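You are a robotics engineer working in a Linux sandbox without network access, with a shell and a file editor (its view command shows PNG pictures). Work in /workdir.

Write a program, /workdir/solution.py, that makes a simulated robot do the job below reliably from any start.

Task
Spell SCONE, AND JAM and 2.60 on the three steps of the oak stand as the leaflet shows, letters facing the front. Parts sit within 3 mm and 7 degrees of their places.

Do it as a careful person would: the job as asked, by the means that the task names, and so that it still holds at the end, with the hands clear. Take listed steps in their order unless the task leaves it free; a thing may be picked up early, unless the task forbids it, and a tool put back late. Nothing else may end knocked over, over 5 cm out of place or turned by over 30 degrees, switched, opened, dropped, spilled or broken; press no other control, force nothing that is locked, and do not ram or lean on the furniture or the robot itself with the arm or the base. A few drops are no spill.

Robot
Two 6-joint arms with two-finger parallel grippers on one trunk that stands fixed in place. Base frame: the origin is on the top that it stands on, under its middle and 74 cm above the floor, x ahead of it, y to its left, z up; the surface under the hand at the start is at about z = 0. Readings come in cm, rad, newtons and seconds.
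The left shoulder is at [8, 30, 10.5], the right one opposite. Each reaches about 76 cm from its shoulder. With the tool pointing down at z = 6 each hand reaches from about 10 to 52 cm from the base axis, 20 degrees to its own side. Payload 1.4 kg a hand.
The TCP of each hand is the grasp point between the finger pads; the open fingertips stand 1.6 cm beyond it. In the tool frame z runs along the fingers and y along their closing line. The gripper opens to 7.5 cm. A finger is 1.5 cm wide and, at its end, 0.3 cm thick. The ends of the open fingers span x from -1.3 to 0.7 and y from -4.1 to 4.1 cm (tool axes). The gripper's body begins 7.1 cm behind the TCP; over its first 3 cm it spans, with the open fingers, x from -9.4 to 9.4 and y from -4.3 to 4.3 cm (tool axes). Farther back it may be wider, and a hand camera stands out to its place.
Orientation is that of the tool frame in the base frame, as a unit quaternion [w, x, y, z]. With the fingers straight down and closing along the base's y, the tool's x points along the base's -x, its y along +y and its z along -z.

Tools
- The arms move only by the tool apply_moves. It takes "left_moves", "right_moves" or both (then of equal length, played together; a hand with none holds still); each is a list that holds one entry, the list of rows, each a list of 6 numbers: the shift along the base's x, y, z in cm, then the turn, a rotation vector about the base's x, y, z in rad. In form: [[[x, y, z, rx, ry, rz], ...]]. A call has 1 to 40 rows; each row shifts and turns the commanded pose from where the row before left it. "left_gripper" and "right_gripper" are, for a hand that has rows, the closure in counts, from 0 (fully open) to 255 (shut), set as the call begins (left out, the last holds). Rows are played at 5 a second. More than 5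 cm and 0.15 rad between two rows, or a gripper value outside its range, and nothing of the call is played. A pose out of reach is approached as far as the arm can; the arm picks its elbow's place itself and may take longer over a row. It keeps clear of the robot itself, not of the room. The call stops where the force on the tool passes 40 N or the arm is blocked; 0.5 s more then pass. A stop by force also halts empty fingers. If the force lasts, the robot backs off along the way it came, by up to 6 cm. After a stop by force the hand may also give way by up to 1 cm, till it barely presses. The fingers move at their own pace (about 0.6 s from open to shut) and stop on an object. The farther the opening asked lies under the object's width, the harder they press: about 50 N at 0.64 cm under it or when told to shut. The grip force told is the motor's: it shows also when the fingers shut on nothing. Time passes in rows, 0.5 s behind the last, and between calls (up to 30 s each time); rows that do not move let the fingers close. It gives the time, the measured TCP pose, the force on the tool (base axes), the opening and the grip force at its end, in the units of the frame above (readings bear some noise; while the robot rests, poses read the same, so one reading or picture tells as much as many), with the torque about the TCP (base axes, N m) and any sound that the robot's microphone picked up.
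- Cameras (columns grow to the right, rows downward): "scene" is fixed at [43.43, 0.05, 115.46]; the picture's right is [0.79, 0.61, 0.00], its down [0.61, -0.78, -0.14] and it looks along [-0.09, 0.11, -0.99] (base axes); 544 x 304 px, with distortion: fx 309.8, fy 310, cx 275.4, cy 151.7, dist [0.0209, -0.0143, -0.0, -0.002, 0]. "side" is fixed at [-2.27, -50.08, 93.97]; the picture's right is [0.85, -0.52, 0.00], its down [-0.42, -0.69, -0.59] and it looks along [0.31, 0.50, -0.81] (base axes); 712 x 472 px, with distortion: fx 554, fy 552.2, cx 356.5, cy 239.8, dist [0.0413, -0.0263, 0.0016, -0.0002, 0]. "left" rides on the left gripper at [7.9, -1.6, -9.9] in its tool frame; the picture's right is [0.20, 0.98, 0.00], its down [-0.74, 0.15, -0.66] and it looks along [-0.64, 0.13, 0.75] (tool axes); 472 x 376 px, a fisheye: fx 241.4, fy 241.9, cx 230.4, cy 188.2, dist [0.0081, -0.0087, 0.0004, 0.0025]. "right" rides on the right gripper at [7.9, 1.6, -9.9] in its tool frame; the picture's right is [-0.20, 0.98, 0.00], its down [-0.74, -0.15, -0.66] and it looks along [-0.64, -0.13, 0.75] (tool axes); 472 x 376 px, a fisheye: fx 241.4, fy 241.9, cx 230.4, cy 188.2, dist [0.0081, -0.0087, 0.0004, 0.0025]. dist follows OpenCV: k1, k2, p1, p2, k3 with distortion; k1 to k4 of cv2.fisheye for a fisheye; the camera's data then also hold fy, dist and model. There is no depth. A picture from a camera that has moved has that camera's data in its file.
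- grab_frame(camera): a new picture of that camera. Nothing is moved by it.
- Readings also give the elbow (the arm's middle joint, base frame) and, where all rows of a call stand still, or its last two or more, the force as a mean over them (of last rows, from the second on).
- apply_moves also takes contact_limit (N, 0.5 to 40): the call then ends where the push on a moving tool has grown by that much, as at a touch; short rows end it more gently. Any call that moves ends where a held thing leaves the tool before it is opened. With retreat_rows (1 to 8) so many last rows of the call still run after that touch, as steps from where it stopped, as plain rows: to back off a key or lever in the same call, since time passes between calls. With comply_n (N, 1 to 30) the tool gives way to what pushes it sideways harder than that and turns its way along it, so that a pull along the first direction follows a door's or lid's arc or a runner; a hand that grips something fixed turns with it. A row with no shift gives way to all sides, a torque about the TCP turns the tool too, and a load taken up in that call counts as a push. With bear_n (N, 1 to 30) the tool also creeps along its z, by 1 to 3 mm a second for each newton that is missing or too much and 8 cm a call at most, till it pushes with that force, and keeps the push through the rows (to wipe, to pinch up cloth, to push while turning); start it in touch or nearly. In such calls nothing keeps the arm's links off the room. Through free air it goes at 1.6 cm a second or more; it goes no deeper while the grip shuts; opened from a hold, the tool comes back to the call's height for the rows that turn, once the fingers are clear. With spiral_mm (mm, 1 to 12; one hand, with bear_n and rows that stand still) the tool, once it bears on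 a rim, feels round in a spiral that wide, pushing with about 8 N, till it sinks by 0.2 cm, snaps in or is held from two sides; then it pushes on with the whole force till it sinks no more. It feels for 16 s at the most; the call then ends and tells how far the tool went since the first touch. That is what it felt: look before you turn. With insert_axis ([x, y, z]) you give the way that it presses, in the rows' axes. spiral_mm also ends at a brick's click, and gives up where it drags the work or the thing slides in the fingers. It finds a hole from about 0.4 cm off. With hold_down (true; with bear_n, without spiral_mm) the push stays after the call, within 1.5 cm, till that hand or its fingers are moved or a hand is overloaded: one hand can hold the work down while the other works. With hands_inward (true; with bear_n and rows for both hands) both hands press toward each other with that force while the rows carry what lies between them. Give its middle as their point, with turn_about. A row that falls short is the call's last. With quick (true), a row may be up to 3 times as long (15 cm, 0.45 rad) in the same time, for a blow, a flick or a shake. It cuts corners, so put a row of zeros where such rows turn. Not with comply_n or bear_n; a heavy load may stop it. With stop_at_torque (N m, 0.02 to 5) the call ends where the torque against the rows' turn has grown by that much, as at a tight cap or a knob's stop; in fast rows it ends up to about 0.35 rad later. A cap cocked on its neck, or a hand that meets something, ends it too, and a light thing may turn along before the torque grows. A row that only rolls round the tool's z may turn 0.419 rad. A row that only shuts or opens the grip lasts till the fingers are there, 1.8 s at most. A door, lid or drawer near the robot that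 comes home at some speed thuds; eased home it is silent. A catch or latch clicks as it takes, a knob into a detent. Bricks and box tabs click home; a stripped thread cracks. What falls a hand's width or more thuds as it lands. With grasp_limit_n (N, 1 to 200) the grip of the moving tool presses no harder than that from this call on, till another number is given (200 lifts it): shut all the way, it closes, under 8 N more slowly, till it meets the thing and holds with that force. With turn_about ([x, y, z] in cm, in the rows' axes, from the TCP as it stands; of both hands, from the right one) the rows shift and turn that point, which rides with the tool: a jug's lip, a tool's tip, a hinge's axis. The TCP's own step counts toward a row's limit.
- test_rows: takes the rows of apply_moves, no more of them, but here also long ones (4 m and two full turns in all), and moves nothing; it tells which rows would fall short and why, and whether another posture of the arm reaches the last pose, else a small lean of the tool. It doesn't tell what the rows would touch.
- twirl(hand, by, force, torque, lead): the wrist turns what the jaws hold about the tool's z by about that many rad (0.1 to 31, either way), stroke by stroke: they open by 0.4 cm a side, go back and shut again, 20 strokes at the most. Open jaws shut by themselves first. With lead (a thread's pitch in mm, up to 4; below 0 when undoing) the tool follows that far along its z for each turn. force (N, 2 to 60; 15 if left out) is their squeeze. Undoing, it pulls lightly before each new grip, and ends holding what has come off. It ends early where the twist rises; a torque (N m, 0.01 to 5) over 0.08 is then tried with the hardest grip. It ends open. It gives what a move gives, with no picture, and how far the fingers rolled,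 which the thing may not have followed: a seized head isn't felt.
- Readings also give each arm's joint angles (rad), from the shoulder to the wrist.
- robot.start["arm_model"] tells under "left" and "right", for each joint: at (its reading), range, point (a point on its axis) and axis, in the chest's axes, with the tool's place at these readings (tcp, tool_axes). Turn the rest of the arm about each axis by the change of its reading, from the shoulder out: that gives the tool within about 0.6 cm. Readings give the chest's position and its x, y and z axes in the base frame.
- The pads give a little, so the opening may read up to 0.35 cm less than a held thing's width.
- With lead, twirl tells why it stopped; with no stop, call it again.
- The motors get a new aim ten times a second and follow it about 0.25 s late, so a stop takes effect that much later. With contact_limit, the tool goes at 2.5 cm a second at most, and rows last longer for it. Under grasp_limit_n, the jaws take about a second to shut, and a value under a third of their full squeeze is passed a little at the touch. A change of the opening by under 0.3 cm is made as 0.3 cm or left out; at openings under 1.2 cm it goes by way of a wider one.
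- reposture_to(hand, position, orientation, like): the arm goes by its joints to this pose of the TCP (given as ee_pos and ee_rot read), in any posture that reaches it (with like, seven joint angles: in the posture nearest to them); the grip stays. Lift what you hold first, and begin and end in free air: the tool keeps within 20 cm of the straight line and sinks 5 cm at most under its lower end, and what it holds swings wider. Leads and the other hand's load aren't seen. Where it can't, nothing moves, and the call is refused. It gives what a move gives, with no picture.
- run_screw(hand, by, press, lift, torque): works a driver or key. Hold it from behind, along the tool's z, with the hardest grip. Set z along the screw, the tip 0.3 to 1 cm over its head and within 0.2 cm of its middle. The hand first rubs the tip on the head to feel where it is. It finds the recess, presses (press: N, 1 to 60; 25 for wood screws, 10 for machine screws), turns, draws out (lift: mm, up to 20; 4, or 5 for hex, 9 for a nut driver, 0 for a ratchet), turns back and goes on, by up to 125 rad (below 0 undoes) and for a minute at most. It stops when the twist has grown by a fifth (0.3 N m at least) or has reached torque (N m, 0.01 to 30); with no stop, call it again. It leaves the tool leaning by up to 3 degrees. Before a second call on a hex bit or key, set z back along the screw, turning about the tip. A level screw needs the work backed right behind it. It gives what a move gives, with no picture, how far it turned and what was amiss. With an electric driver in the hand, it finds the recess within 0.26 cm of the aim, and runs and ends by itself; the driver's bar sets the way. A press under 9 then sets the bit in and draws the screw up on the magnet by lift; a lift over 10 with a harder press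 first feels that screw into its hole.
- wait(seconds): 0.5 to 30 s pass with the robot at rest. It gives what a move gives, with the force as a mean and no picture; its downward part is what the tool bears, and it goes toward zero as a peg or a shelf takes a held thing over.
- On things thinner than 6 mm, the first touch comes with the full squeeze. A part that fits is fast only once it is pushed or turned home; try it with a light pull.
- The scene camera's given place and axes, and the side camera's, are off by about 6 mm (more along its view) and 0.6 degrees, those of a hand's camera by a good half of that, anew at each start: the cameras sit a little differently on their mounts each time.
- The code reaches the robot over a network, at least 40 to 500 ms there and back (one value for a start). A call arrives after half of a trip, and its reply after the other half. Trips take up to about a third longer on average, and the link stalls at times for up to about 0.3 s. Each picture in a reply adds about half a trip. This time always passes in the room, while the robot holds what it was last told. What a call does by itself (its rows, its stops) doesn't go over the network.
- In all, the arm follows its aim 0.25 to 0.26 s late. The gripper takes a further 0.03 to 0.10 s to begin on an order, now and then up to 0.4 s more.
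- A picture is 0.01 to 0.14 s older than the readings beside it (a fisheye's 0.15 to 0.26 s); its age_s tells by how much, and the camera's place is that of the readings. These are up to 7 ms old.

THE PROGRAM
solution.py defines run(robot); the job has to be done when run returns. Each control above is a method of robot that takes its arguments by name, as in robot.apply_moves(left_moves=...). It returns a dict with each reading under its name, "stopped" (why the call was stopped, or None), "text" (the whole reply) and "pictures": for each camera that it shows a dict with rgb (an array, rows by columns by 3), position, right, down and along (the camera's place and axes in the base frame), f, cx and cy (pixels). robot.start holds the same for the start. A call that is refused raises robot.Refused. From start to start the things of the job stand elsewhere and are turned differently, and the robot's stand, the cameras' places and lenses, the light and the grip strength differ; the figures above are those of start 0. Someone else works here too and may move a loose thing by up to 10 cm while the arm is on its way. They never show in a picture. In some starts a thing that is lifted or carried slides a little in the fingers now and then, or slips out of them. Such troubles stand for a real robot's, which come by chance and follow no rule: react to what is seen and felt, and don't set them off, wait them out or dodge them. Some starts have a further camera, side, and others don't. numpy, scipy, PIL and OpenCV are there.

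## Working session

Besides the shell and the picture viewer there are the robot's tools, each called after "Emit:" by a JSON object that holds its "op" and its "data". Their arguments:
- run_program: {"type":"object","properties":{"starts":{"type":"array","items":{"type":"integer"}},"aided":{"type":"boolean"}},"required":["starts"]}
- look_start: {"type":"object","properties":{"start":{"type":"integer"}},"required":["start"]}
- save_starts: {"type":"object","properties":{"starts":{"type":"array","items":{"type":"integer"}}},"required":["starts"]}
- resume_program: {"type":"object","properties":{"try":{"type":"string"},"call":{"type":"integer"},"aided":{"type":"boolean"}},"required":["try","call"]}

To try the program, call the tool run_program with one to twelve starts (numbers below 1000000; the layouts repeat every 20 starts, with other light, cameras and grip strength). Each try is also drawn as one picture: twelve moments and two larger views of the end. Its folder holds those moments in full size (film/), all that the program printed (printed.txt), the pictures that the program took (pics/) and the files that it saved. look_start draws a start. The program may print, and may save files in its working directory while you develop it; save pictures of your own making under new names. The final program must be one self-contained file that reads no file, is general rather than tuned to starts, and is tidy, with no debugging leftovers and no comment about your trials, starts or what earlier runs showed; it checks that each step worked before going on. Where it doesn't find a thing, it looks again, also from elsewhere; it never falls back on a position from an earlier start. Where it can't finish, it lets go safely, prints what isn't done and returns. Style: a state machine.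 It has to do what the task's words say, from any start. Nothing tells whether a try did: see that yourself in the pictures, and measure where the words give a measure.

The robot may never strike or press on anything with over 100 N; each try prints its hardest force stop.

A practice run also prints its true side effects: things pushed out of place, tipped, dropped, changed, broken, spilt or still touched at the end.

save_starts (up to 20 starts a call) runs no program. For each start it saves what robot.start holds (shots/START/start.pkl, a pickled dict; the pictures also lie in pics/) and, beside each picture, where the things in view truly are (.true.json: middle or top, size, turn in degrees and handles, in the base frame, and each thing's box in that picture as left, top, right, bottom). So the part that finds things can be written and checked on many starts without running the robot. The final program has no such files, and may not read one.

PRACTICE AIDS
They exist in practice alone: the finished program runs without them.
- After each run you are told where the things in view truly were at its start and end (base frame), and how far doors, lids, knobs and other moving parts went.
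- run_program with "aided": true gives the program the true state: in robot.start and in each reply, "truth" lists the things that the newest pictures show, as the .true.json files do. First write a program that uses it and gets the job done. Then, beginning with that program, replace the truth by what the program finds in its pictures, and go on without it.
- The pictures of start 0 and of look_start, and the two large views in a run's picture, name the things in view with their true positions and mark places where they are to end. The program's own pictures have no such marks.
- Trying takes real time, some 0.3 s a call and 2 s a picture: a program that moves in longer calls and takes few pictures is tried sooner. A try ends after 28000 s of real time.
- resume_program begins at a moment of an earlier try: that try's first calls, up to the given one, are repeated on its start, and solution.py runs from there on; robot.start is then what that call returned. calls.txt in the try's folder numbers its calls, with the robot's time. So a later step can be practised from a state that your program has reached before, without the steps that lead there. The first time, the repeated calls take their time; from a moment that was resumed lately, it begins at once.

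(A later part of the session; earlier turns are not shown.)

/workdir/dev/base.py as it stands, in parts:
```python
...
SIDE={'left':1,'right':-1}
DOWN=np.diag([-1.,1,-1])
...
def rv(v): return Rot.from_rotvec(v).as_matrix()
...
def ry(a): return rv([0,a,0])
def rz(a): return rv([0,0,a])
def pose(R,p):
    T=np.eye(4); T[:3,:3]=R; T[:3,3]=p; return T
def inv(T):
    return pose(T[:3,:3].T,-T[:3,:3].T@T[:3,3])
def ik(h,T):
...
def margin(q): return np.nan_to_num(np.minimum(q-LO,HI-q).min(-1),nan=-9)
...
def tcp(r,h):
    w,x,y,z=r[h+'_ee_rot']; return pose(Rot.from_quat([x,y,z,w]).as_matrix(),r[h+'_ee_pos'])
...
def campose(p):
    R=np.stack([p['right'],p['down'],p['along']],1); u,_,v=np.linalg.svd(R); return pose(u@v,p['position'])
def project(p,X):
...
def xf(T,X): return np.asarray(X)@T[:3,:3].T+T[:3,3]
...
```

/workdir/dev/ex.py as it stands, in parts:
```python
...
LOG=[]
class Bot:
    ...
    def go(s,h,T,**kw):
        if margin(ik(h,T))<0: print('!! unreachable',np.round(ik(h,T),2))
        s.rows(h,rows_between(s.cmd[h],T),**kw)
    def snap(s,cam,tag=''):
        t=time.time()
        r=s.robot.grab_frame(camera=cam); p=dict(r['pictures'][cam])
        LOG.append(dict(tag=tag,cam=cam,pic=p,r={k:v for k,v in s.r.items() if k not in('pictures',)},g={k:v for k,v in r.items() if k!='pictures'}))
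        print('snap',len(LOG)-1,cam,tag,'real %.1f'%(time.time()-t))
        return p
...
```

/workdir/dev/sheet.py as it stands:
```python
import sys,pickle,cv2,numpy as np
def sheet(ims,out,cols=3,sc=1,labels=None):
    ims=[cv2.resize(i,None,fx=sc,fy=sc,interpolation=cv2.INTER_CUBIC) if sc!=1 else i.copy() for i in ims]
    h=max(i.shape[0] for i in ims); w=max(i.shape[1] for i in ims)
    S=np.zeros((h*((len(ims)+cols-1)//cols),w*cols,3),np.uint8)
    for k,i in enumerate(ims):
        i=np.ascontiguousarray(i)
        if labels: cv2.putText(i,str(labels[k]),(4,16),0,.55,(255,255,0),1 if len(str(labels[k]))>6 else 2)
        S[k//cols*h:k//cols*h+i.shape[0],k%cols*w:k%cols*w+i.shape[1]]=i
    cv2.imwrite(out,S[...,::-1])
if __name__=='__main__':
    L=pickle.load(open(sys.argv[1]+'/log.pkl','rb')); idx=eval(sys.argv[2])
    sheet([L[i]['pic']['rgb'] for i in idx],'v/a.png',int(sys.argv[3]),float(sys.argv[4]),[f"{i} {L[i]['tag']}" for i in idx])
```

View /workdir/v/a.png

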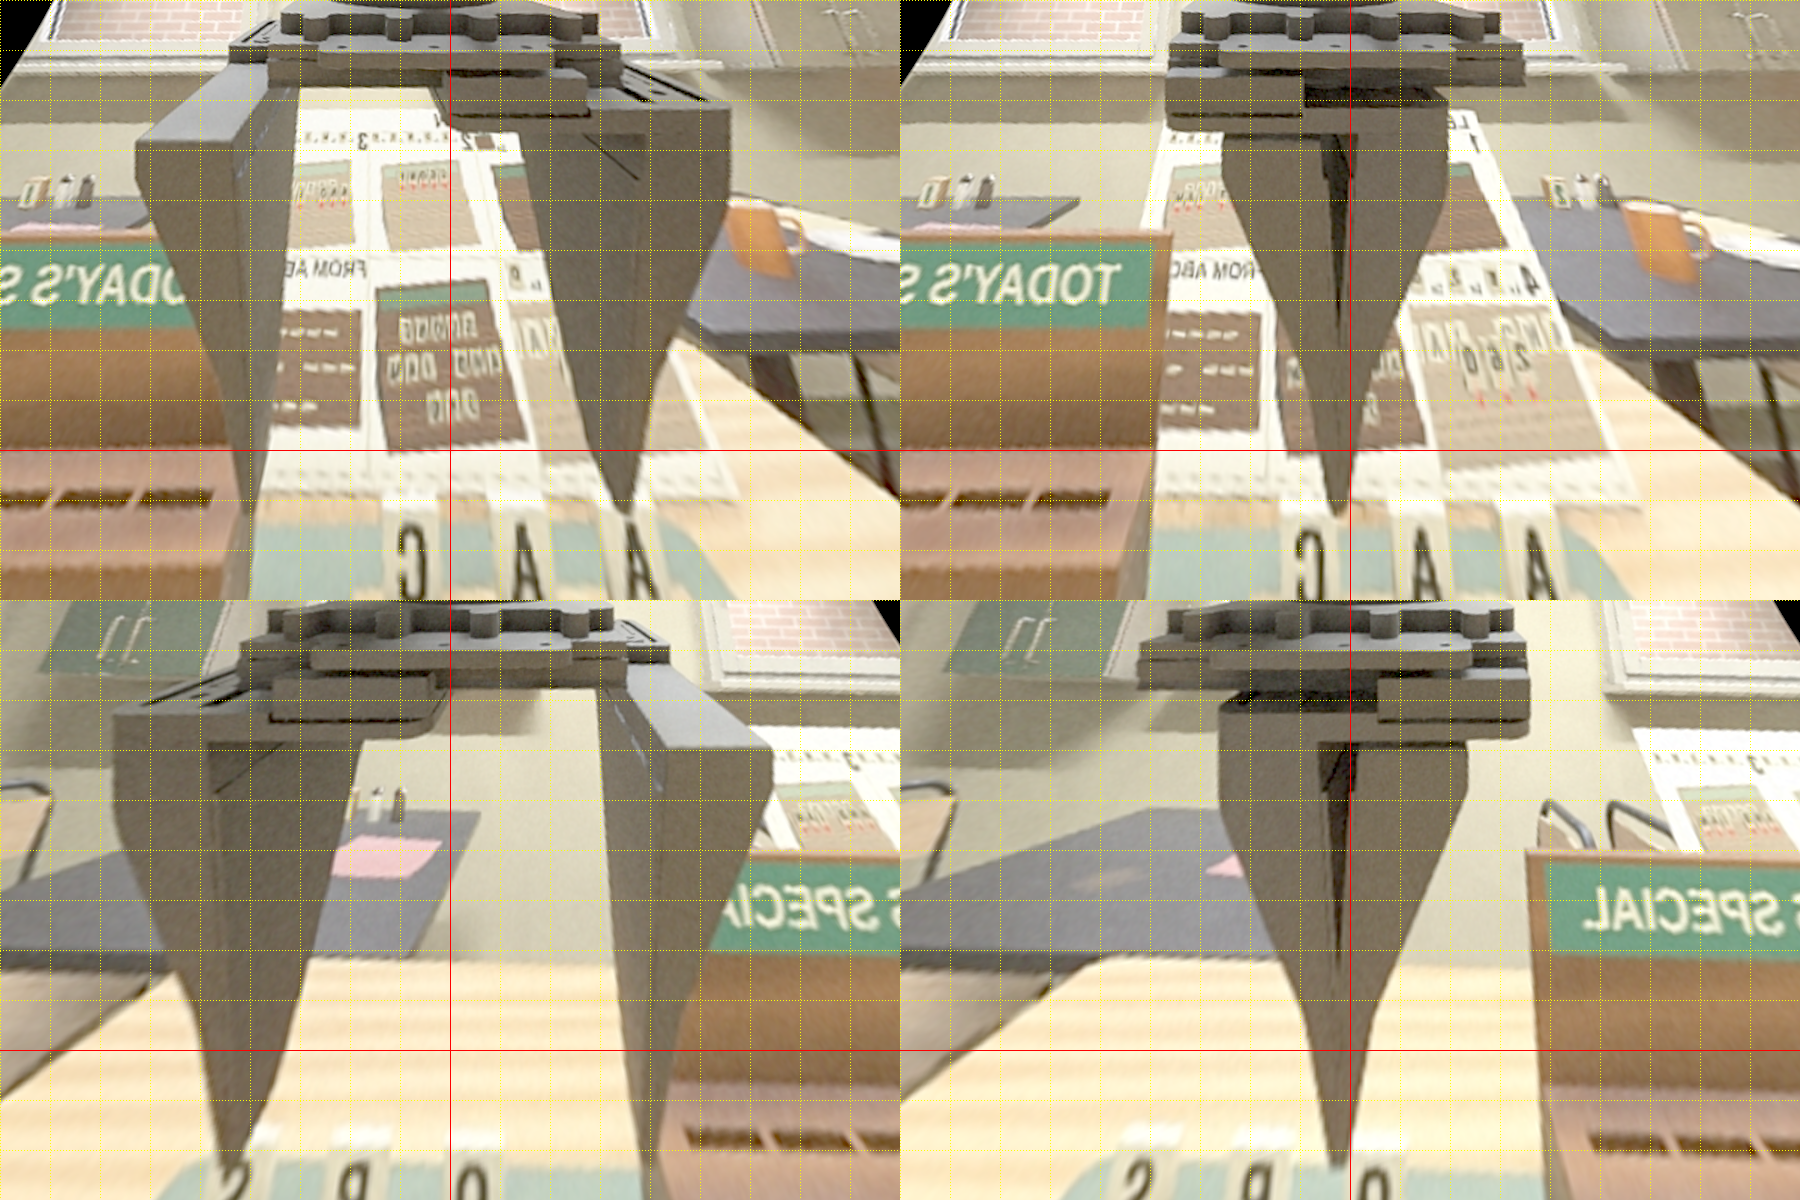

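```bash
cd /workdir; cat > dev/vis0.py <<'E'
from base import *
def seg(a,b,inside=None,step=.8,trim=.15):
    a,b=np.array(a,float),np.array(b,float); l=np.linalg.norm(b-a); n=max(1,int(round((l-2*trim)/step)))
    return a,b,inside,n,trim
def samples(segs,counts=None):
    P=[];D=[];I=[];K=[]
    for k,(a,b,ins,n,trim) in enumerate(segs):
        if counts is not None: n=counts[k]
        l=np.linalg.norm(b-a); d=(b-a)/l; t=trim+(l-2*trim)*(np.arange(n)+.5)/n
        P.append(a+t[:,None]*d); D.append(np.tile(d,(n,1))); I.append(np.tile(np.zeros(3) if ins is None else ins,(n,1))); K+=[k]*n
    return np.vstack(P),np.vstack(D),np.vstack(I),np.array(K)
def boxedges(lo,hi,step=.8,bottom=True):
    o=[];c=[lo,hi]
    for ax in range(3):
        u,v=[k for k in range(3) if k!=ax]
        for i in (0,1):
            for j in (0,1):
                a=np.zeros(3);a[u]=c[i][u];a[v]=c[j][v];b=a.copy();a[ax]=lo[ax];b[ax]=hi[ax]
                if not bottom and ax!=2 and j==0: continue
                o.append(seg(a,b,None,step))
    return o
def rect(c,w,d,step=.8):
    x,y,z=c;o=[]
    for s in(-1,1):
        o.append(seg([x-w/2,y+s*d/2,z],[x+w/2,y+s*d/2,z],[0,-s,0],step))
        o.append(seg([x+s*w/2,y-d/2,z],[x+s*w/2,y+d/2,z],[-s,0,0],.4,.2))
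    return o
G=dict(W=14.5,y0=-8.3,y1=-3.1,y2=2.1,y3=7.3,y4=8.3,h0=2.55,h1=6.35,h2=10.15,H=19.6,pit=3.83,s0=-5.65,s1=-.45,s2=4.75,sw=3.42,sd=1.15,lx=13.5,l0=14.8,l1=19.)
def stand(g):
    W=g['W'];ys=[g['y%d'%i] for i in range(5)];hs=[0]+[g['h%d'%i] for i in range(3)]+[g['H']]
    o=[];B=[]
    for i in range(3):
        for k in range(-3,4): o+=rect([k*g['pit'],g['s%d'%i],hs[i+1]],g['sw'],g['sd'])
    prof=[]
    for i in range(4):
        prof+=[(ys[i],hs[i]),(ys[i],hs[i+1])]; B.append(([-W,ys[i],0],[W,ys[4],hs[i+1]]))
    prof+=[(ys[4],hs[4]),(ys[4],0)]
    for k,p in enumerate(prof):
        o.append(seg([-W,*p],[W,*p],None,1.2))
        for s in(-1,1): o.append(seg([s*W,*prof[k-1]],[s*W,*p],None,.8))
    for z in(g['l0'],g['l1']): o.append(seg([-g['lx'],ys[3],z],[g['lx'],ys[3],z],None,1.2))
    for s in(-1,1): o.append(seg([s*g['lx'],ys[3],g['l0']],[s*g['lx'],ys[3],g['l1']],None,.8))
    return o,B
GB=dict(rl=8.9,rd=1.2,rh=2.2,mh=1.,tw=1.6,td=.45,th=6.6,mx=42.,my=15.)
def board(g):
    o=[];B=[]
    for s in(-1,1):
        o.append(seg([-g['mx']+2,s*g['my'],g['mh']],[g['mx']-2,s*g['my'],g['mh']],None,2))
        o.append(seg([s*g['mx'],-g['my']+2,g['mh']],[s*g['mx'],g['my']-2,g['mh']],None,2))
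        for y in(-8.5,0,8.5):
            b=([s*29-g['rl'],y-g['rd'],g['mh']],[s*29+g['rl'],y+g['rd'],g['rh']]); B.append(b); o+=boxedges(*b)
            for x in(-6.2,0,6.2):
                b=([s*29+x-g['tw'],y-g['td'],g['rh']],[s*29+x+g['tw'],y+g['td'],g['th']]); B.append(b); o+=boxedges(*b,step=.6,bottom=False)
    return o,B
def hidden(eye,P,B,eps=.03):
    lo=np.array([b[0] for b in B])+eps; hi=np.array([b[1] for b in B])-eps
    d=(eye-P)[:,None,:]; d=np.where(np.abs(d)<1e-9,1e-9,d)
    t0=(lo-P[:,None])/d; t1=(hi-P[:,None])/d
    a=np.minimum(t0,t1).max(-1); b=np.maximum(t0,t1).min(-1)
    return ((a<b)&(b>0)&(a<1)).any(1)
PROF=[(1.6,-.6,.22),(0,-2.2,.5),(-1,-3.2,.75),(-3,-5.2,1.5),(-5,-9.4,2.3),(-6.4,-9.4,2.3)]
def handmask(p,Tct,gap,grow=7):
    m=np.zeros(p['rgb'].shape[:2],np.uint8)
    def hull(pts):
        pts=np.array(pts); pts=(pts[:,None]*.5+pts[None]*.5).reshape(-1,3)
        cv2.fillConvexPoly(m,cv2.convexHull(project(p,xf(Tct,pts)).round().astype('int32')),1)
    for s in(-1,1):
        for a,b in zip(PROF,PROF[1:]): hull([[x,s*(gap/2+t),z] for z,xb,th in(a,b) for x in(.7,xb) for t in(0,th)])
    hull([[x,y,z] for x in(.8,-9) for y in(-4.5-gap/4,0,4.5+gap/4) for z in(-6,-13)])
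    return cv2.dilate(m,cv2.getStructuringElement(cv2.MORPH_ELLIPSE,(2*grow+1,)*2))>0
class View:
    def __init__(s,p,mask=None):
        s.p=p; s.C=campose(p); s.im=cv2.GaussianBlur(p['rgb'].astype('float32'),(0,0),.6); h,w=s.im.shape[:2]
        s.ok=np.zeros((h,w),bool); s.ok[3:-3,3:-3]=True
        if p['model']=='fisheye':
            v,u=np.mgrid[:h,:w]; s.ok&=np.hypot(u-p['cx'],v-p['cy'])<243
        if mask is not None: s.ok&=~mask
    def inside(s,uv):
        h,w=s.ok.shape; return s.ok[np.clip(uv[...,1].round(),0,h-1).astype(int),np.clip(uv[...,0].round(),0,w-1).astype(int)]
    def lay(s,T,P,D,I):
        X=xf(T,P); uv=project(s.p,X); t=project(s.p,xf(T,P+.02*D))-uv; t/=np.linalg.norm(t,axis=1,keepdims=True)+1e-9
        n=np.stack([-t[:,1],t[:,0]],1); sg=np.sign(((project(s.p,xf(T,P+.02*I))-uv)*n).sum(1))*I.any(1)
        return uv,t,n,sg,s.inside(uv)&(X[:,2]>1)
    def edges(s,uv,t,n,sg,R):
        o=np.arange(-R-1,R+1.01,.5)
        g=uv[:,None,None]+o[None,:,None,None]*n[:,None,None]+np.array([-1.5,0,1.5])[None,None,:,None]*t[:,None,None]
        g=g.reshape(len(uv),-1,2).astype('float32')
        pr=cv2.remap(s.im,g[...,0],g[...,1],cv2.INTER_CUBIC,borderMode=cv2.BORDER_REPLICATE).reshape(len(uv),len(o),3,3).mean(2)
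        d=pr[:,2:]-pr[:,:-2]; o=o[1:-1]
        e=np.where(sg[:,None]!=0,-sg[:,None]*d.sum(2)/3**.5,np.linalg.norm(d,axis=2))
        rel=e/(pr[:,1:-1].mean(2)+40)
        pk=(e[:,1:-1]>=e[:,:-2])&(e[:,1:-1]>e[:,2:])
        sc=np.where(pk,np.minimum(rel[:,1:-1],.25)*np.exp(-.5*(o[1:-1]/(.7*R))**2),-1)
        k=sc.argmax(1)+1; i=np.arange(len(uv)); a,b,c=e[i,k-1],e[i,k],e[i,k+1]
        off=o[k]+.25*(a-c)/np.minimum(a-2*b+c,-1e-6)
        w=np.clip((rel[i,k]-.04)/.12,0,1)*(sc[i,k-1]>0)
        return np.clip(off,-R-1,R+1),w
def twist(x): return pose(rv(x[:3]),x[3:])
def fit(v,T,M,B,ranges=(8,6,4,3,2,2,1.5,1.5),extra=None):
    P,D,I=M[:3]
    for R in ranges:
        uv,t,n,sg,ok=v.lay(T,P,D,I); ok&=~hidden(inv(T)[:3,3],P,B)
        if extra is not None: ok&=~extra(T,P)
        if ok.sum()<20: return T,0,0,None
        off,w=v.edges(uv[ok],t[ok],n[ok],sg[ok],R); Q=P[ok]; c=Q.mean(0)
        mv=lambda x:T@pose(np.eye(3),c)@twist(x)@pose(np.eye(3),-c)
        J=np.stack([((project(v.p,xf(mv(e*1e-4),Q))-uv[ok])*n[ok]).sum(1)/1e-4 for e in np.eye(6)],1)
        x=np.zeros(6)
        for _ in range(4):
            r=off-J@x; W=w/(1+(r/(.25*R))**2)**(1 if R>2 else 2)
            x=np.linalg.solve(J.T@(J*W[:,None])+np.diag([300]*3+[1]*3),J.T@(W*off))
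        T=mv(x)
    r=off-J@x
    return T,(w*np.exp(-.5*(r/.6)**2)).sum(),ok.sum(),(np.where(ok)[0],uv[ok]+off[:,None]*n[ok],n[ok],w,r)
def draw(v,T,M,B,sc=2,info=None):
    im=cv2.resize((255*(v.p['rgb']/255)**.7).astype('uint8'),None,fx=sc,fy=sc,interpolation=cv2.INTER_CUBIC)
    uv,t,n,sg,ok=v.lay(T,*M[:3]); ok&=~hidden(inv(T)[:3,3],M[0],B)
    for p in (uv[ok]+.5)*sc-.5: cv2.circle(im,tuple((p*16).round().astype(int)),12,(0,255,255),-1,cv2.LINE_AA,4)
    return im
def multi(v,T0,M,B,n=40,seed=0,rs=.04,ts=.6):
    rng=np.random.default_rng(seed); best=None
    for k in range(n):
        T=twist(rng.normal(size=6)*([rs]*3+[ts]*3)*(k>0))@T0
        r=fit(v,T,M,B,(10,8,6,4,3,2))
        if best is None or r[1]>best[1]: best=r
    return fit(v,best[0],M,B,(3,2,2,1.5,1.5))
E
cat > dev/g2.py <<'E'
import sys,time; sys.path.insert(0,'dev')
from vis0 import *
from sheet import sheet
np.set_printoptions(precision=2,suppress=True)
L=pickle.load(open('runs/003_start1/log.pkl','rb'))+pickle.load(open('runs/004_start1/log.pkl','rb'))
S=pose(rz(-np.pi/2),[34,0,1]); BD=pose(rz(-np.pi/2),[36.5,0,0])
so,sb=stand(G); bo,bb=board(GB)
d=inv(S)@BD
segs=so+[(xf(d,a),xf(d,b),i,n,t) for a,b,i,n,t in bo]; B=sb+[(xf(d,a),xf(d,b)) for a,b in bb]
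M=samples(segs); print(len(M[0]))
out={};ims=[]
for i in [4,5,6,7,8,9,10,11,12,13,16,23]:
    l=L[i]; p=l['pic']; h=l['cam']; v=View(p,handmask(p,inv(campose(p))@tcp(l['r'],h),l['r'][h+'_finger_gap']))
    t=time.time(); T,sc,n,_=multi(v,inv(v.C)@S,M,B,12); E=inv(v.C)@S@inv(T); out[i]=T
    print(i,round(sc),n,np.degrees(Rot.from_matrix(E[:3,:3]).as_rotvec()),E[:3,3],round(time.time()-t,1)); ims.append(draw(v,T,M,B,1))
pickle.dump(out,open('dev/fit1.pkl','wb')); sheet(ims,'v/a.png',4)
E
python3 dev/g2.py
```

```text
2166
4 570 842 [-1.28 -0.07 -0.33] [ 0.28 -0.42 -0.54] 0.9
5 413 687 [-3.    0.04  0.8 ] [ 0.2  -0.36  0.34] 0.8
6 385 560 [-3.02  0.29  0.71] [ 0.12 -0.38  0.35] 0.8
7 931 1418 [-3.17 -0.13  0.27] [ 0.63 -0.31 -0.09] 1.1
8 862 1404 [-2.48  0.53  1.26] [ 1.04 -0.5  -0.38] 1.1
9 748 1180 [-2.27  0.88  1.64] [ 0.59 -0.53 -0.33] 1.0
10 467 926 [-1.57  0.48  1.28] [ 0.8  -0.45 -0.04] 1.0
11 800 1266 [-2.88  0.08  0.48] [ 1.24 -0.26 -0.21] 1.1
12 512 814 [-1.97 -0.9  -1.73] [0.93 0.15 0.03] 0.9
13 470 817 [-1.77 -0.96 -1.51] [1.01 0.2  0.37] 0.9
16 667 969 [-1.37 -0.19 -0.39] [ 0.24 -0.53 -0.69] 1.0
23 670 1053 [-2.68  0.79  1.39] [ 0.34 -0.24 -0.17] 1.0
```

View /workdir/v/a.png

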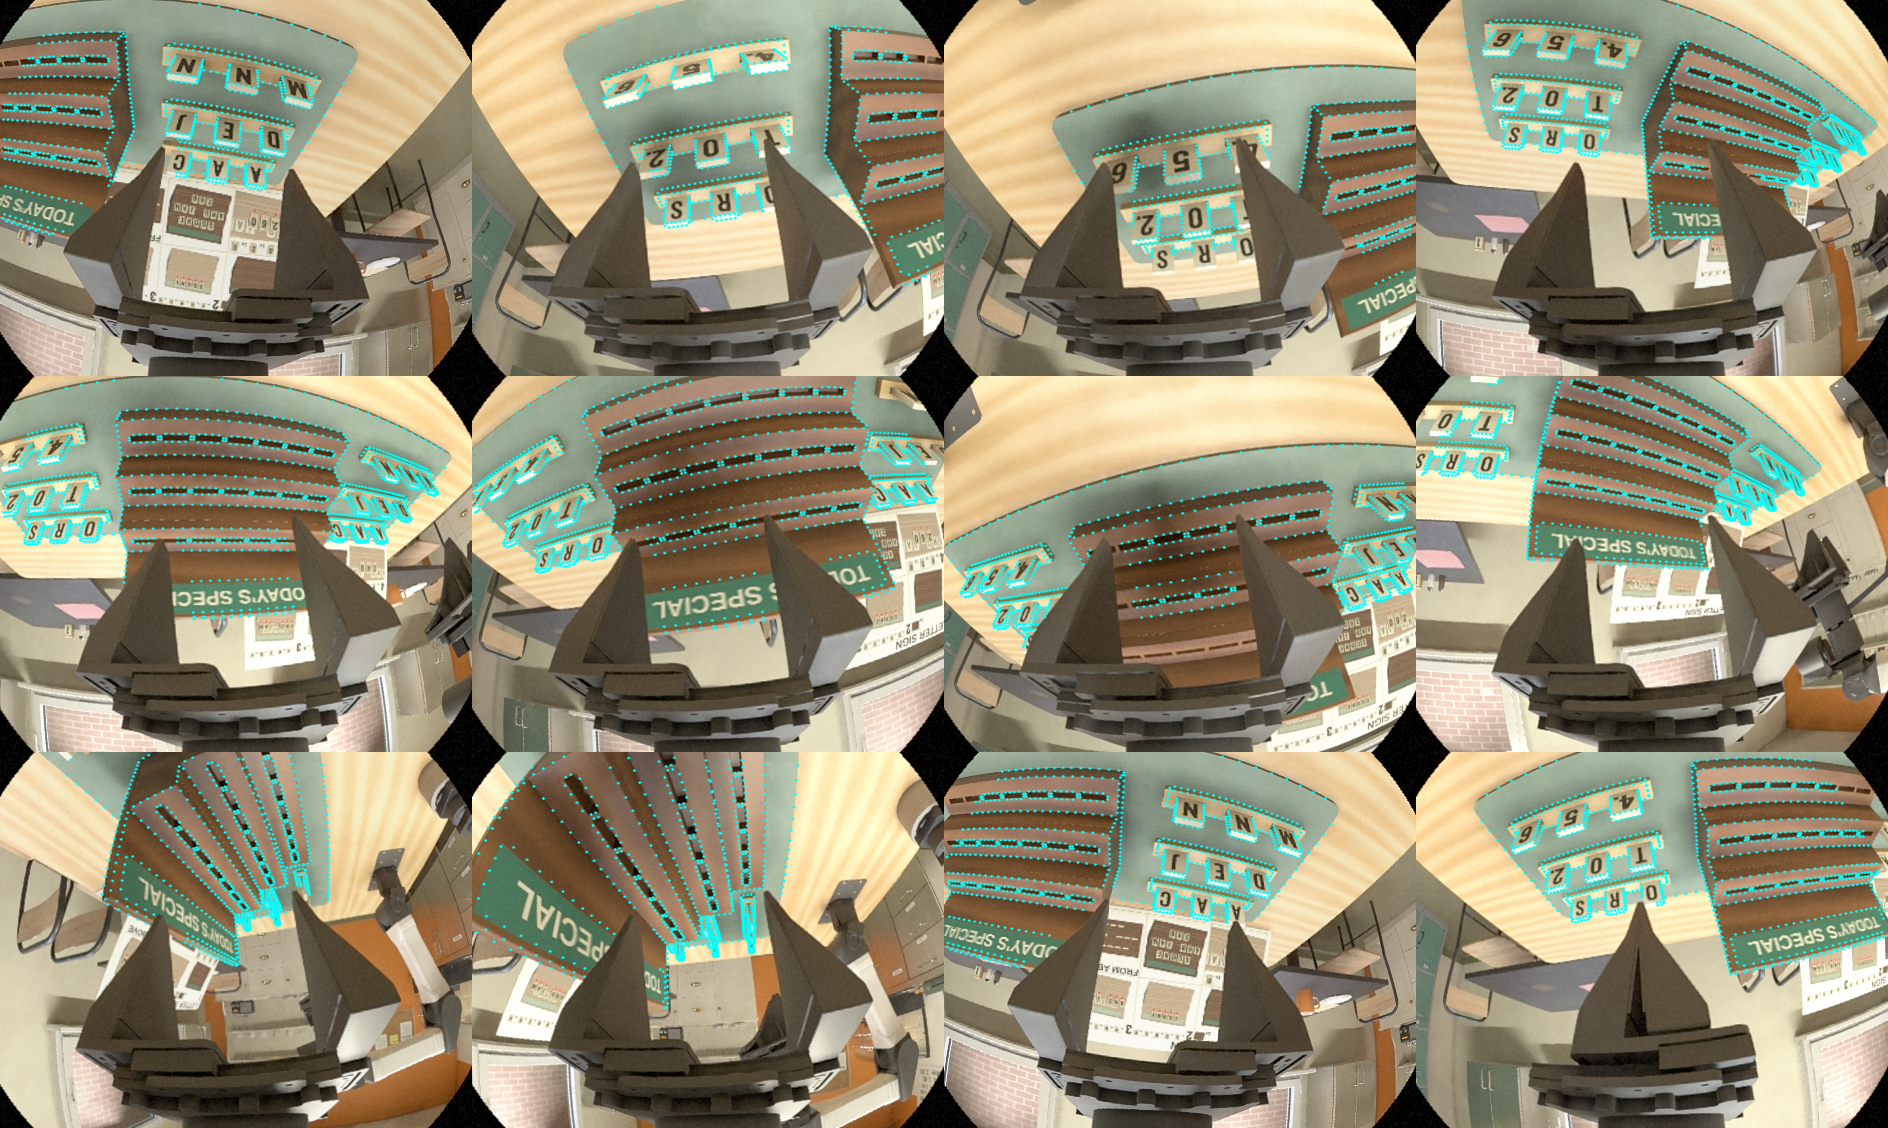

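```bash
cd /workdir; cat > dev/g3.py <<'E'
import sys,time; sys.path.insert(0,'dev')
from vis0 import *
from sheet import sheet
from scipy.optimize import least_squares
np.set_printoptions(precision=2,suppress=True)
L=pickle.load(open('runs/003_start1/log.pkl','rb'))+pickle.load(open('runs/004_start1/log.pkl','rb'))
S=pose(rz(-np.pi/2),[34,0,1]); BD=pose(rz(-np.pi/2),[36.5,0,0]); d=inv(S)@BD
g=dict(G,**GB,df=0.,dcx=0.,dcy=0.)
def model(g,counts=None):
    so,sb=stand(g); bo,bb=board(g)
    segs=so+[(xf(d,a),xf(d,b),i,n,t) for a,b,i,n,t in bo]; B=sb+[(xf(d,a),xf(d,b)) for a,b in bb]
    return samples(segs,counts),B,[s[3] for s in segs]
Ts=pickle.load(open('dev/fit1.pkl','rb')); V={}
for i in Ts:
    l=L[i]; p=l['pic']; h=l['cam']; V[i]=View(p,handmask(p,inv(campose(p))@tcp(l['r'],h),l['r'][h+'_finger_gap']))
keys=[k for k in g if k not in('y4','mx')]
for it,R in enumerate([6,5,4,3,2,2,1.5,1.5]):
    M,B,cn=model(g); dP={k:(model(dict(g,**{k:g[k]+1e-3}),cn)[0][0]-M[0])/1e-3 for k in keys}
    rows=[];rs=[];ws=[]
    for m,i in enumerate(Ts):
        v=V[i]; p0=L[i]['pic']; v.p=dict(p0,f=p0['f']+g['df'],fy=p0['fy']+g['df'],cx=p0['cx']+g['dcx'],cy=p0['cy']+g['dcy'])
        T,sc,n,(idx,q,nn,w,r)=fit(v,Ts[i],M,B,(R,)); Ts[i]=T
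        P=M[0][idx]; uv=project(v.p,xf(T,P)); J=np.zeros((len(P),len(keys)+6*len(Ts)))
        for j,k in enumerate(keys):
            J[:,j]=((project(v.p,xf(T,P+1e-3*dP[k][idx]))-uv)*nn).sum(1)/1e-3
        J[:,keys.index('df')]=((uv-[v.p['cx'],v.p['cy']])*nn).sum(1)/241; J[:,keys.index('dcx')]=nn[:,0]; J[:,keys.index('dcy')]=nn[:,1]
        for j,e in enumerate(np.eye(6)): J[:,len(keys)+6*m+j]=((project(v.p,xf(twist(e*1e-4)@T,P))-uv)*nn).sum(1)/1e-4
        rows.append(J); rs.append(((q-uv)*nn).sum(1)); ws.append(w)
    J=np.vstack(rows); r0=np.concatenate(rs); w=np.concatenate(ws); x=np.zeros(J.shape[1])
    for _ in range(5):
        r=r0-J@x; W=w/(1+(r/(.25*R))**2); x=np.linalg.solve(J.T@(J*W[:,None])+.1*np.eye(len(x)),J.T@(W*r0))
    for j,k in enumerate(keys): g[k]+=x[j]
    for m,i in enumerate(Ts): Ts[i]=twist(x[len(keys)+6*m:][:6])@Ts[i]
    print(R,np.median(np.abs(r[w>.5])),(w*np.exp(-.5*(r/.6)**2)).sum())
print({k:round(float(v),3) for k,v in g.items()})
M,B,cn=model(g)
sheet([draw(V[i],Ts[i],M,B,4)[:700,200:1600] for i in (13,5)],'v/a.png',1)
E
python3 dev/g3.py
```

```text
6 0.17371225015518116 8755.031397630853
5 0.15555434196136178 8719.849716495488
4 0.14410377177213243 8951.787553019134
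3 0.1357121461789572 9141.841766206679
2 0.1280202113258001 9249.30450918563
2 0.12643667068272912 9251.304919488859
1.5 0.1211301997814222 9275.44595924662
1.5 0.12161763772525716 9273.063432789417
{'W': 14.463, 'y0': -8.258, 'y1': -3.092, 'y2': 2.099, 'y3': 7.309, 'y4': 8.3, 'h0': 2.566, 'h1': 6.374, 'h2': 10.179, 'H': 19.552, 'pit': 3.801, 's0': -5.676, 's1': -0.486, 's2': 4.719, 'sw': 3.336, 'sd': 0.895, 'lx': 13.516, 'l0': 15.112, 'l1': 19.141, 'rl': 9.488, 'rd': 1.285, 'rh': 2.171, 'mh': 1.05, 'tw': 1.574, 'td': 0.407, 'th': 6.554, 'mx': 42.0, 'my': 14.981, 'df': -0.004, 'dcx': 0.036, 'dcy': 0.278}
```

View /workdir/v/a.png

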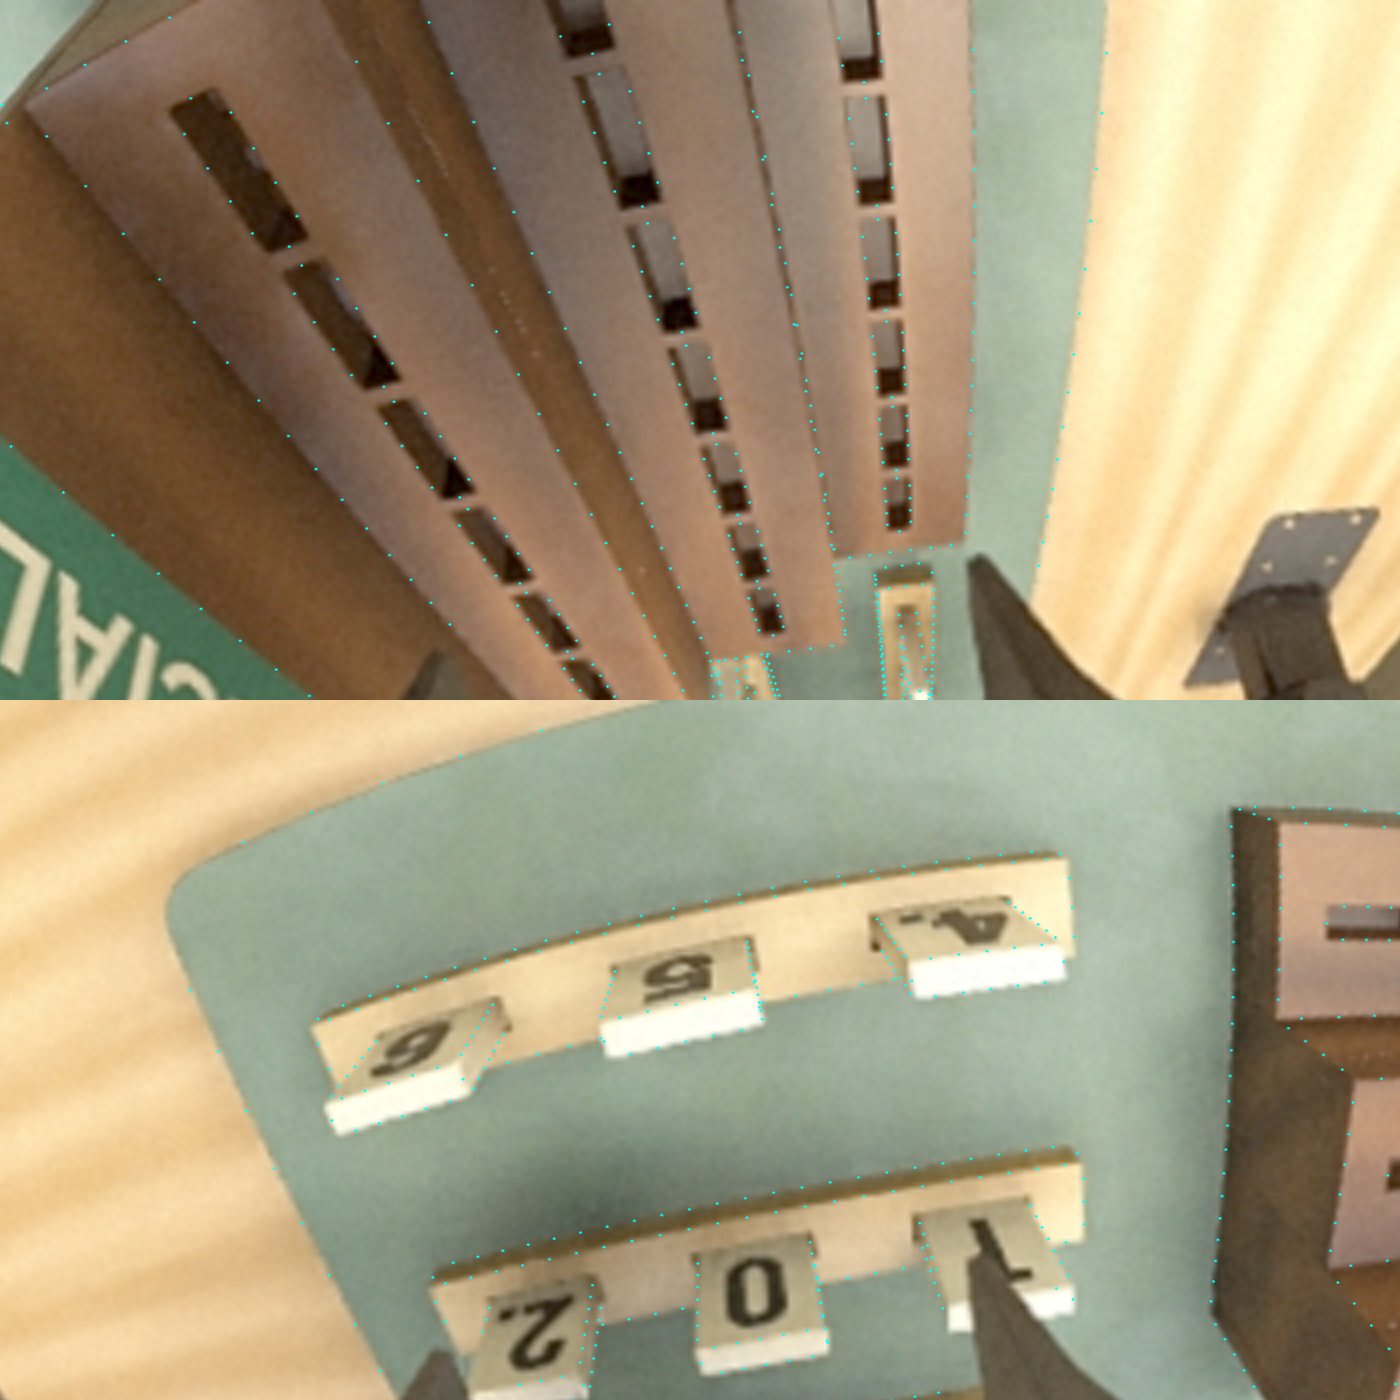

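```bash
cd /workdir; cat > dev/truth.py <<'E'
import json,glob,numpy as np
from base import *
def layout(s):
    th={}
    for f in glob.glob(f'shots/{s}/pics/*.true.json'):
        for t in json.load(open(f))['things']: th[(t['name'],tuple(t['centre']))]=t
    st=[t for t in th.values() if 'stand' in t['name']][0]
    g=lambda n:np.array([t['centre'] for t in th.values() if t['name']==n][0])
    c,j,m,six,two=g('letter c tile'),g('letter j tile'),g('letter m tile'),g('figure six tile'),g('figure two tile')
    d=six-m; yaw=np.arctan2(d[1],d[0]); R=rz(yaw); o=(m+six)/2+R@[0,8.5,0]; o[2]=0
    return pose(rz(np.radians(st['yaw'])),[*st['centre'][:2],1]),pose(R,o)
E
cat > dev/feas.py <<'E'
import sys; sys.path.insert(0,'dev')
from base import *
from truth import layout
def handpts(h,gap):
    P=[]; zs=[1.6,0,-1,-3,-5,-6.3]; xb=[-.6,-2.2,-3.2,-5.2,-9.4,-9.4]; th=[.25,.5,.75,1.5,2.3,2.3]
    for z in np.arange(1.6,-6.4,-.4):
        b=np.interp(-z,-np.array(zs),xb); t=np.interp(-z,-np.array(zs),th)
        for x in np.linspace(b,.7,2+int((.7-b)/2)):
            for s in(-1,1): P.append([x,s*(gap/2+t),z])
    for x in np.linspace(-9.4,.8,6):
        for y in np.linspace(-4.3,4.3,9):
            P.append([x,y,-7.1]); P.append([x,y*.85,-6.4]); P.append([x,y,-8.5])
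    for z in np.arange(-9,-22,-2.5):
        for a in np.arange(0,6.28,.78): P.append([-4.4+3.2*np.cos(a),3.2*np.sin(a),z])
    for x,z in[(7.3,-10.9),(8.7,-9.5),(10.1,-10.9),(8.7,-12.3),(5,-11.2),(2,-11.5)]:
        for y in(-1.1,0,1.1): P.append([x,y-SIDE[h]*1.8,z])
    return np.array(P)
def dist(P,B):
    lo=np.array([b[0] for b in B]);hi=np.array([b[1] for b in B])
    d=np.maximum(lo-P[:,None],P[:,None]-hi); return (np.linalg.norm(np.maximum(d,0),axis=2)+np.minimum(d.max(2),0)).min()
SB=[([-14.5,y,0],[14.5,8.3,z]) for y,z in[(-8.3,2.6),(-3.1,6.4),(2.1,10.2),(7.3,19.6)]]
def grip(sg,tau,over=1.2):
    R=rz(np.pi*(sg>0))@ry(-tau)@DOWN   # tile frame: origin foot centre; camera on sg*X
    tip=np.array([0,0,5.6-over]); return pose(R,tip-R@[0,0,1.6])
RACK=dict(S=(35.2,8.5),C=(-22.8,8.5),O=(22.8,8.5),N=(-22.8,-8.5),E=(-29,0),A=(-29,8.5),n=(-29,-8.5),D=(-35.2,0),J=(-22.8,0),a=(-35.2,8.5),M=(-35.2,-8.5)); RACK.update({'2':(35.2,0),'6':(35.2,-8.5),'0':(29,0)})
JOB=[(c,2,k-2) for k,c in enumerate('SCONE')]+[(c,1,k-3) for k,c in enumerate('AnD JaM') if c!=' ']+[(c,0,k-1) for k,c in enumerate('260')]
up=lambda z:pose(np.eye(3),[0,0,z])
if __name__=='__main__':
  for s in [1,0,3,5,6,7,8,9,10,12,15,17]:
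    S,BD=layout(s); print(s,np.round(S[:2,3]),round(np.degrees(np.arctan2(S[1,0],S[0,0]))))
    for c,row,k in JOB:
        h='left' if RACK[c][0]<0 else 'right'; hp=handpts(h,1.3)
        A=BD@pose(np.eye(3),[*RACK[c],1]); Z=S@pose(np.eye(3),[k*3.8,-5.7+5.2*row,2.6+3.8*row-1.2]); o=''
        for sg in(-1,1):
            ok=[]
            for tau in range(-30,61,5):
                g=grip(sg,np.radians(tau))
                m1=min(margin(ik(h,A@up(z)@g)) for z in(0,2)); m2=min(margin(ik(h,Z@up(z)@g)) for z in(0,1.7))
                if min(m1,m2)<.05: continue
                c1=dist(xf(inv(S)@A@g,hp),SB); c2=dist(xf(inv(S)@Z@up(.5)@g,hp),SB)
                if c1>.5: ok.append((tau,c2))
            good=[t for t,c in ok if c>-.35]
            o+=(f' {"-+"[sg>0]}{good[0]}..{good[-1]}' if good else (f' {"-+"[sg>0]}({ok[0][0]}:{ok[0][1]:.1f})' if ok else ''))
        print(f'  {c}{h[0]}:{o or " NONE"};',end='')
    print()
E
python3 dev/feas.py
```

```text
1 [34.  0.] -90
  Sr: +30..30;  Cl: -20..30;  Or: +25..30;  Nl: -30..30;  El: -30..30;  Al: -0..45 +-30..-5;  nl: -0..40 +-30..-20;  Dl: -5..30;  Jl: -15..60;  al: -20..30;  Ml: -25..25;  2r: +0..30;  6r: +-5..25;  0r: +-5..45;
0 [35. -4.] -171
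  Sr: +20..30;  Cl: NONE;  Or: +10..30;  Nl: -(-30:-0.4);  El: NONE;  Al: +30..40;  nl: +25..35;  Dl: --30..-20 +20..55;  Jl: --30..-5 +15..30;  al: --30..-5 +10..60;  Ml: --30..0 +10..50;  2r: +10..35;  6r: +5..25;  0r: +0..50;
3 [30. -2.] -20
  Sr: NONE;  Cl: -10..45;  Or: +(-30:-0.4);  Nl: -25..45;  El: -20..45;  Al: -0..60;  nl: -0..45;  Dl: -5..40;  Jl: -15..60;  al: -20..45;  Ml: -25..30;  2r: --30..60 +-30..15;  6r: --20..60 +-30..5;  0r: --15..50 +-30..0;
5 [36.  5.] -175
  Sr: +30..30;  Cl: +25..25;  Or: +20..30;  Nl: -(-30:-0.4) +20..20;  El: --15..-10 +20..30;  Al: +20..40;  nl: +15..35;  Dl: +10..55;  Jl: --30..-30 +5..25;  al: --30..-15 +0..55;  Ml: --30..0 +-5..50;  2r: +30..30;  6r: +20..25;  0r: +15..45;
6 [34. -2.] -54
  Sr: NONE;  Cl: -15..45;  Or: NONE;  Nl: -25..30;  El: -30..30;  Al: -0..45;  nl: -5..40;  Dl: -5..30;  Jl: -15..60;  al: -20..30;  Ml: NONE;  2r: --30..25 +-20..30;  6r: --30..30 +-30..25;  0r: --30..40 +-30..45;
7 [35. -3.] -164
  Sr: +20..30;  Cl: NONE;  Or: +15..30;  Nl: NONE;  El: NONE;  Al: +30..40;  nl: --30..-15 +25..35;  Dl: --30..-10 +20..55;  Jl: --30..-5 +15..25;  al: --30..-5 +15..55;  Ml: --30..-5 +15..45;  2r: +10..30;  6r: +5..25;  0r: +0..45;
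8 [38.  3.] 100
  Sr: -20..30 +-15..-10;  Cl: +20..25;  Or: -25..25;  Nl: NONE;  El: +10..30;  Al: +25..40;  nl: NONE;  Dl: +15..55;  Jl: +10..25;  al: +5..55;  Ml: --30..-15 +0..50;  2r: -25..55 +-30..-10;  6r: -25..50 +-30..-15;  0r: -30..40;
9 [29. 10.] -90
  Sr: +40..45;  Cl: -15..40 +-10..-5;  Or: +30..45;  Nl: -15..25 +(-30:-0.4);  El: -15..20;  Al: --15..25 +-25..10;  nl: --10..10 +-30..5;  Dl: --5..0 +-25..-5;  Jl: -10..35;  al: -5..10;  Ml: NONE;  2r: +15..50;  6r: +5..45;  0r: +0..60;
10 [35.  3.] -177
  Sr: +25..30;  Cl: +25..30;  Or: +20..30;  Nl: -(-30:-0.4) +20..30;  El: --15..-10 +20..30;  Al: +20..60;  nl: +15..60;  Dl: +10..60;  Jl: --30..-25 +5..50;  al: --30..-10 +0..60;  Ml: --30..-5 +-5..60;  2r: +25..55;  6r: +15..50;  0r: --30..-20 +10..60;
12 [33.  1.] -81
  Sr: NONE;  Cl: -15..30;  Or: -(-30:-0.4) +30..30;  Nl: -25..45;  El: -25..30;  Al: --5..40 +-30..-30;  nl: -0..35;  Dl: -5..30;  Jl: -20..55;  al: -15..25;  Ml: -20..20;  2r: +0..35;  6r: +-5..25;  0r: --30..-30 +-10..45;
15 [34. -5.] -90
  Sr: NONE;  Cl: -25..30;  Or: -(-30:-0.4) +20..30;  Nl: -(35:-0.4);  El: -(40:-0.4);  Al: -5..60 +-30..-30;  nl: -5..50;  Dl: -10..45;  Jl: -20..60;  al: -25..40;  Ml: -30..35;  2r: +-5..20;  6r: +-10..10;  0r: --30..-30 +-15..35;
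17 [35.  3.] -168
  Sr: NONE;  Cl: NONE;  Or: +15..30;  Nl: -(-30:-0.4);  El: -(-30:-0.4) +30..30;  Al: +20..30;  nl: +15..20;  Dl: +10..45;  Jl: --20..0 +5..15;  al: --30..5 +0..45;  Ml: --30..10 +-5..35;  2r: +20..20;  6r: NONE;  0r: +10..35;
```

```bash
cd /workdir; cat >> dev/vis0.py <<'E'
G.update(h0=2.6,h1=6.4,h2=10.2,pit=3.8,s0=-5.7,s1=-.5,s2=4.7,sw=3.35,sd=.92,lx=13.5,l0=15.12,l1=19.15)
GB.update(rl=9.5,rd=1.3,td=.41,tw=1.58,th=6.57)
E
cat > dev/e3.py <<'E'
np.set_printoptions(precision=2,suppress=True,linewidth=200)
so,SB=stand(G); SM=samples(so)
def locate(b,h,S,E,tag=''):
    p=b.snap(h,tag); Tr=tcp(b.r,h); mount=inv(Tr)@campose(p)
    v=View(p,handmask(p,inv(mount),b.r[h+'_finger_gap']))
    T,sc,n,_=multi(v,inv(Tr@E@mount)@S,SM,SB,8,rs=.02,ts=.3)
    Tt=S@inv(T)@inv(mount); E=inv(Tr)@Tt; LOG[-1]['true']=Tt
    print('   fit',round(sc),n,'true',Tt[:3,3],'read',Tr[:3,3],'d',Tt[:3,3]-Tr[:3,3],np.degrees(Rot.from_matrix(Tt[:3,:3]@Tr[:3,:3].T).as_rotvec()))
    return E
def body(b):
    S=pose(rz(-np.pi/2),[34,0,1]); h='left'; Z=[0.]*6
    b.go(h,P(30,24,22,-20,25),left_gripper=224); b.go(h,P(32,12,24,-90,25)); E=locate(b,h,S,np.eye(4))
    b.go(h,P(37.2,6,20,-90,20)@inv(E)); E=locate(b,h,S,E)
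    b.go(h,P(37.2,6,15.5,-90,20)@inv(E)); E=locate(b,h,S,E)
    for k in range(3): b.rows(h,[Z]*3)
    for ax in (1,2):
        for sg in (1,-1):
            for k in range(6):
                r=list(Z); r[ax]=.07*sg; b.rows(h,[r,Z])
            E=locate(b,h,S,E)
    for z in (15.5,17,14.5):
        b.go(h,P(37.4,6,z,-90,20)@inv(E)); E=locate(b,h,S,E)
        for k in range(12):
            b.rows(h,[[.2,0,0,0,0,0],Z,Z]); print('    stand',[t['centre'] for t in b.r['truth'] if 'stand' in t['name']])
            if k%2: locate(b,h,S,E)
            if abs(b.r['left_force'][0])>6: break
        b.rows(h,[[-1.5,0,0,0,0,0]])
E
build(){ cat "$@" | grep -v "^from base import" > solution.py; }; build dev/base.py dev/vis0.py dev/ex.py dev/e3.py
```

```text
(no output)
```

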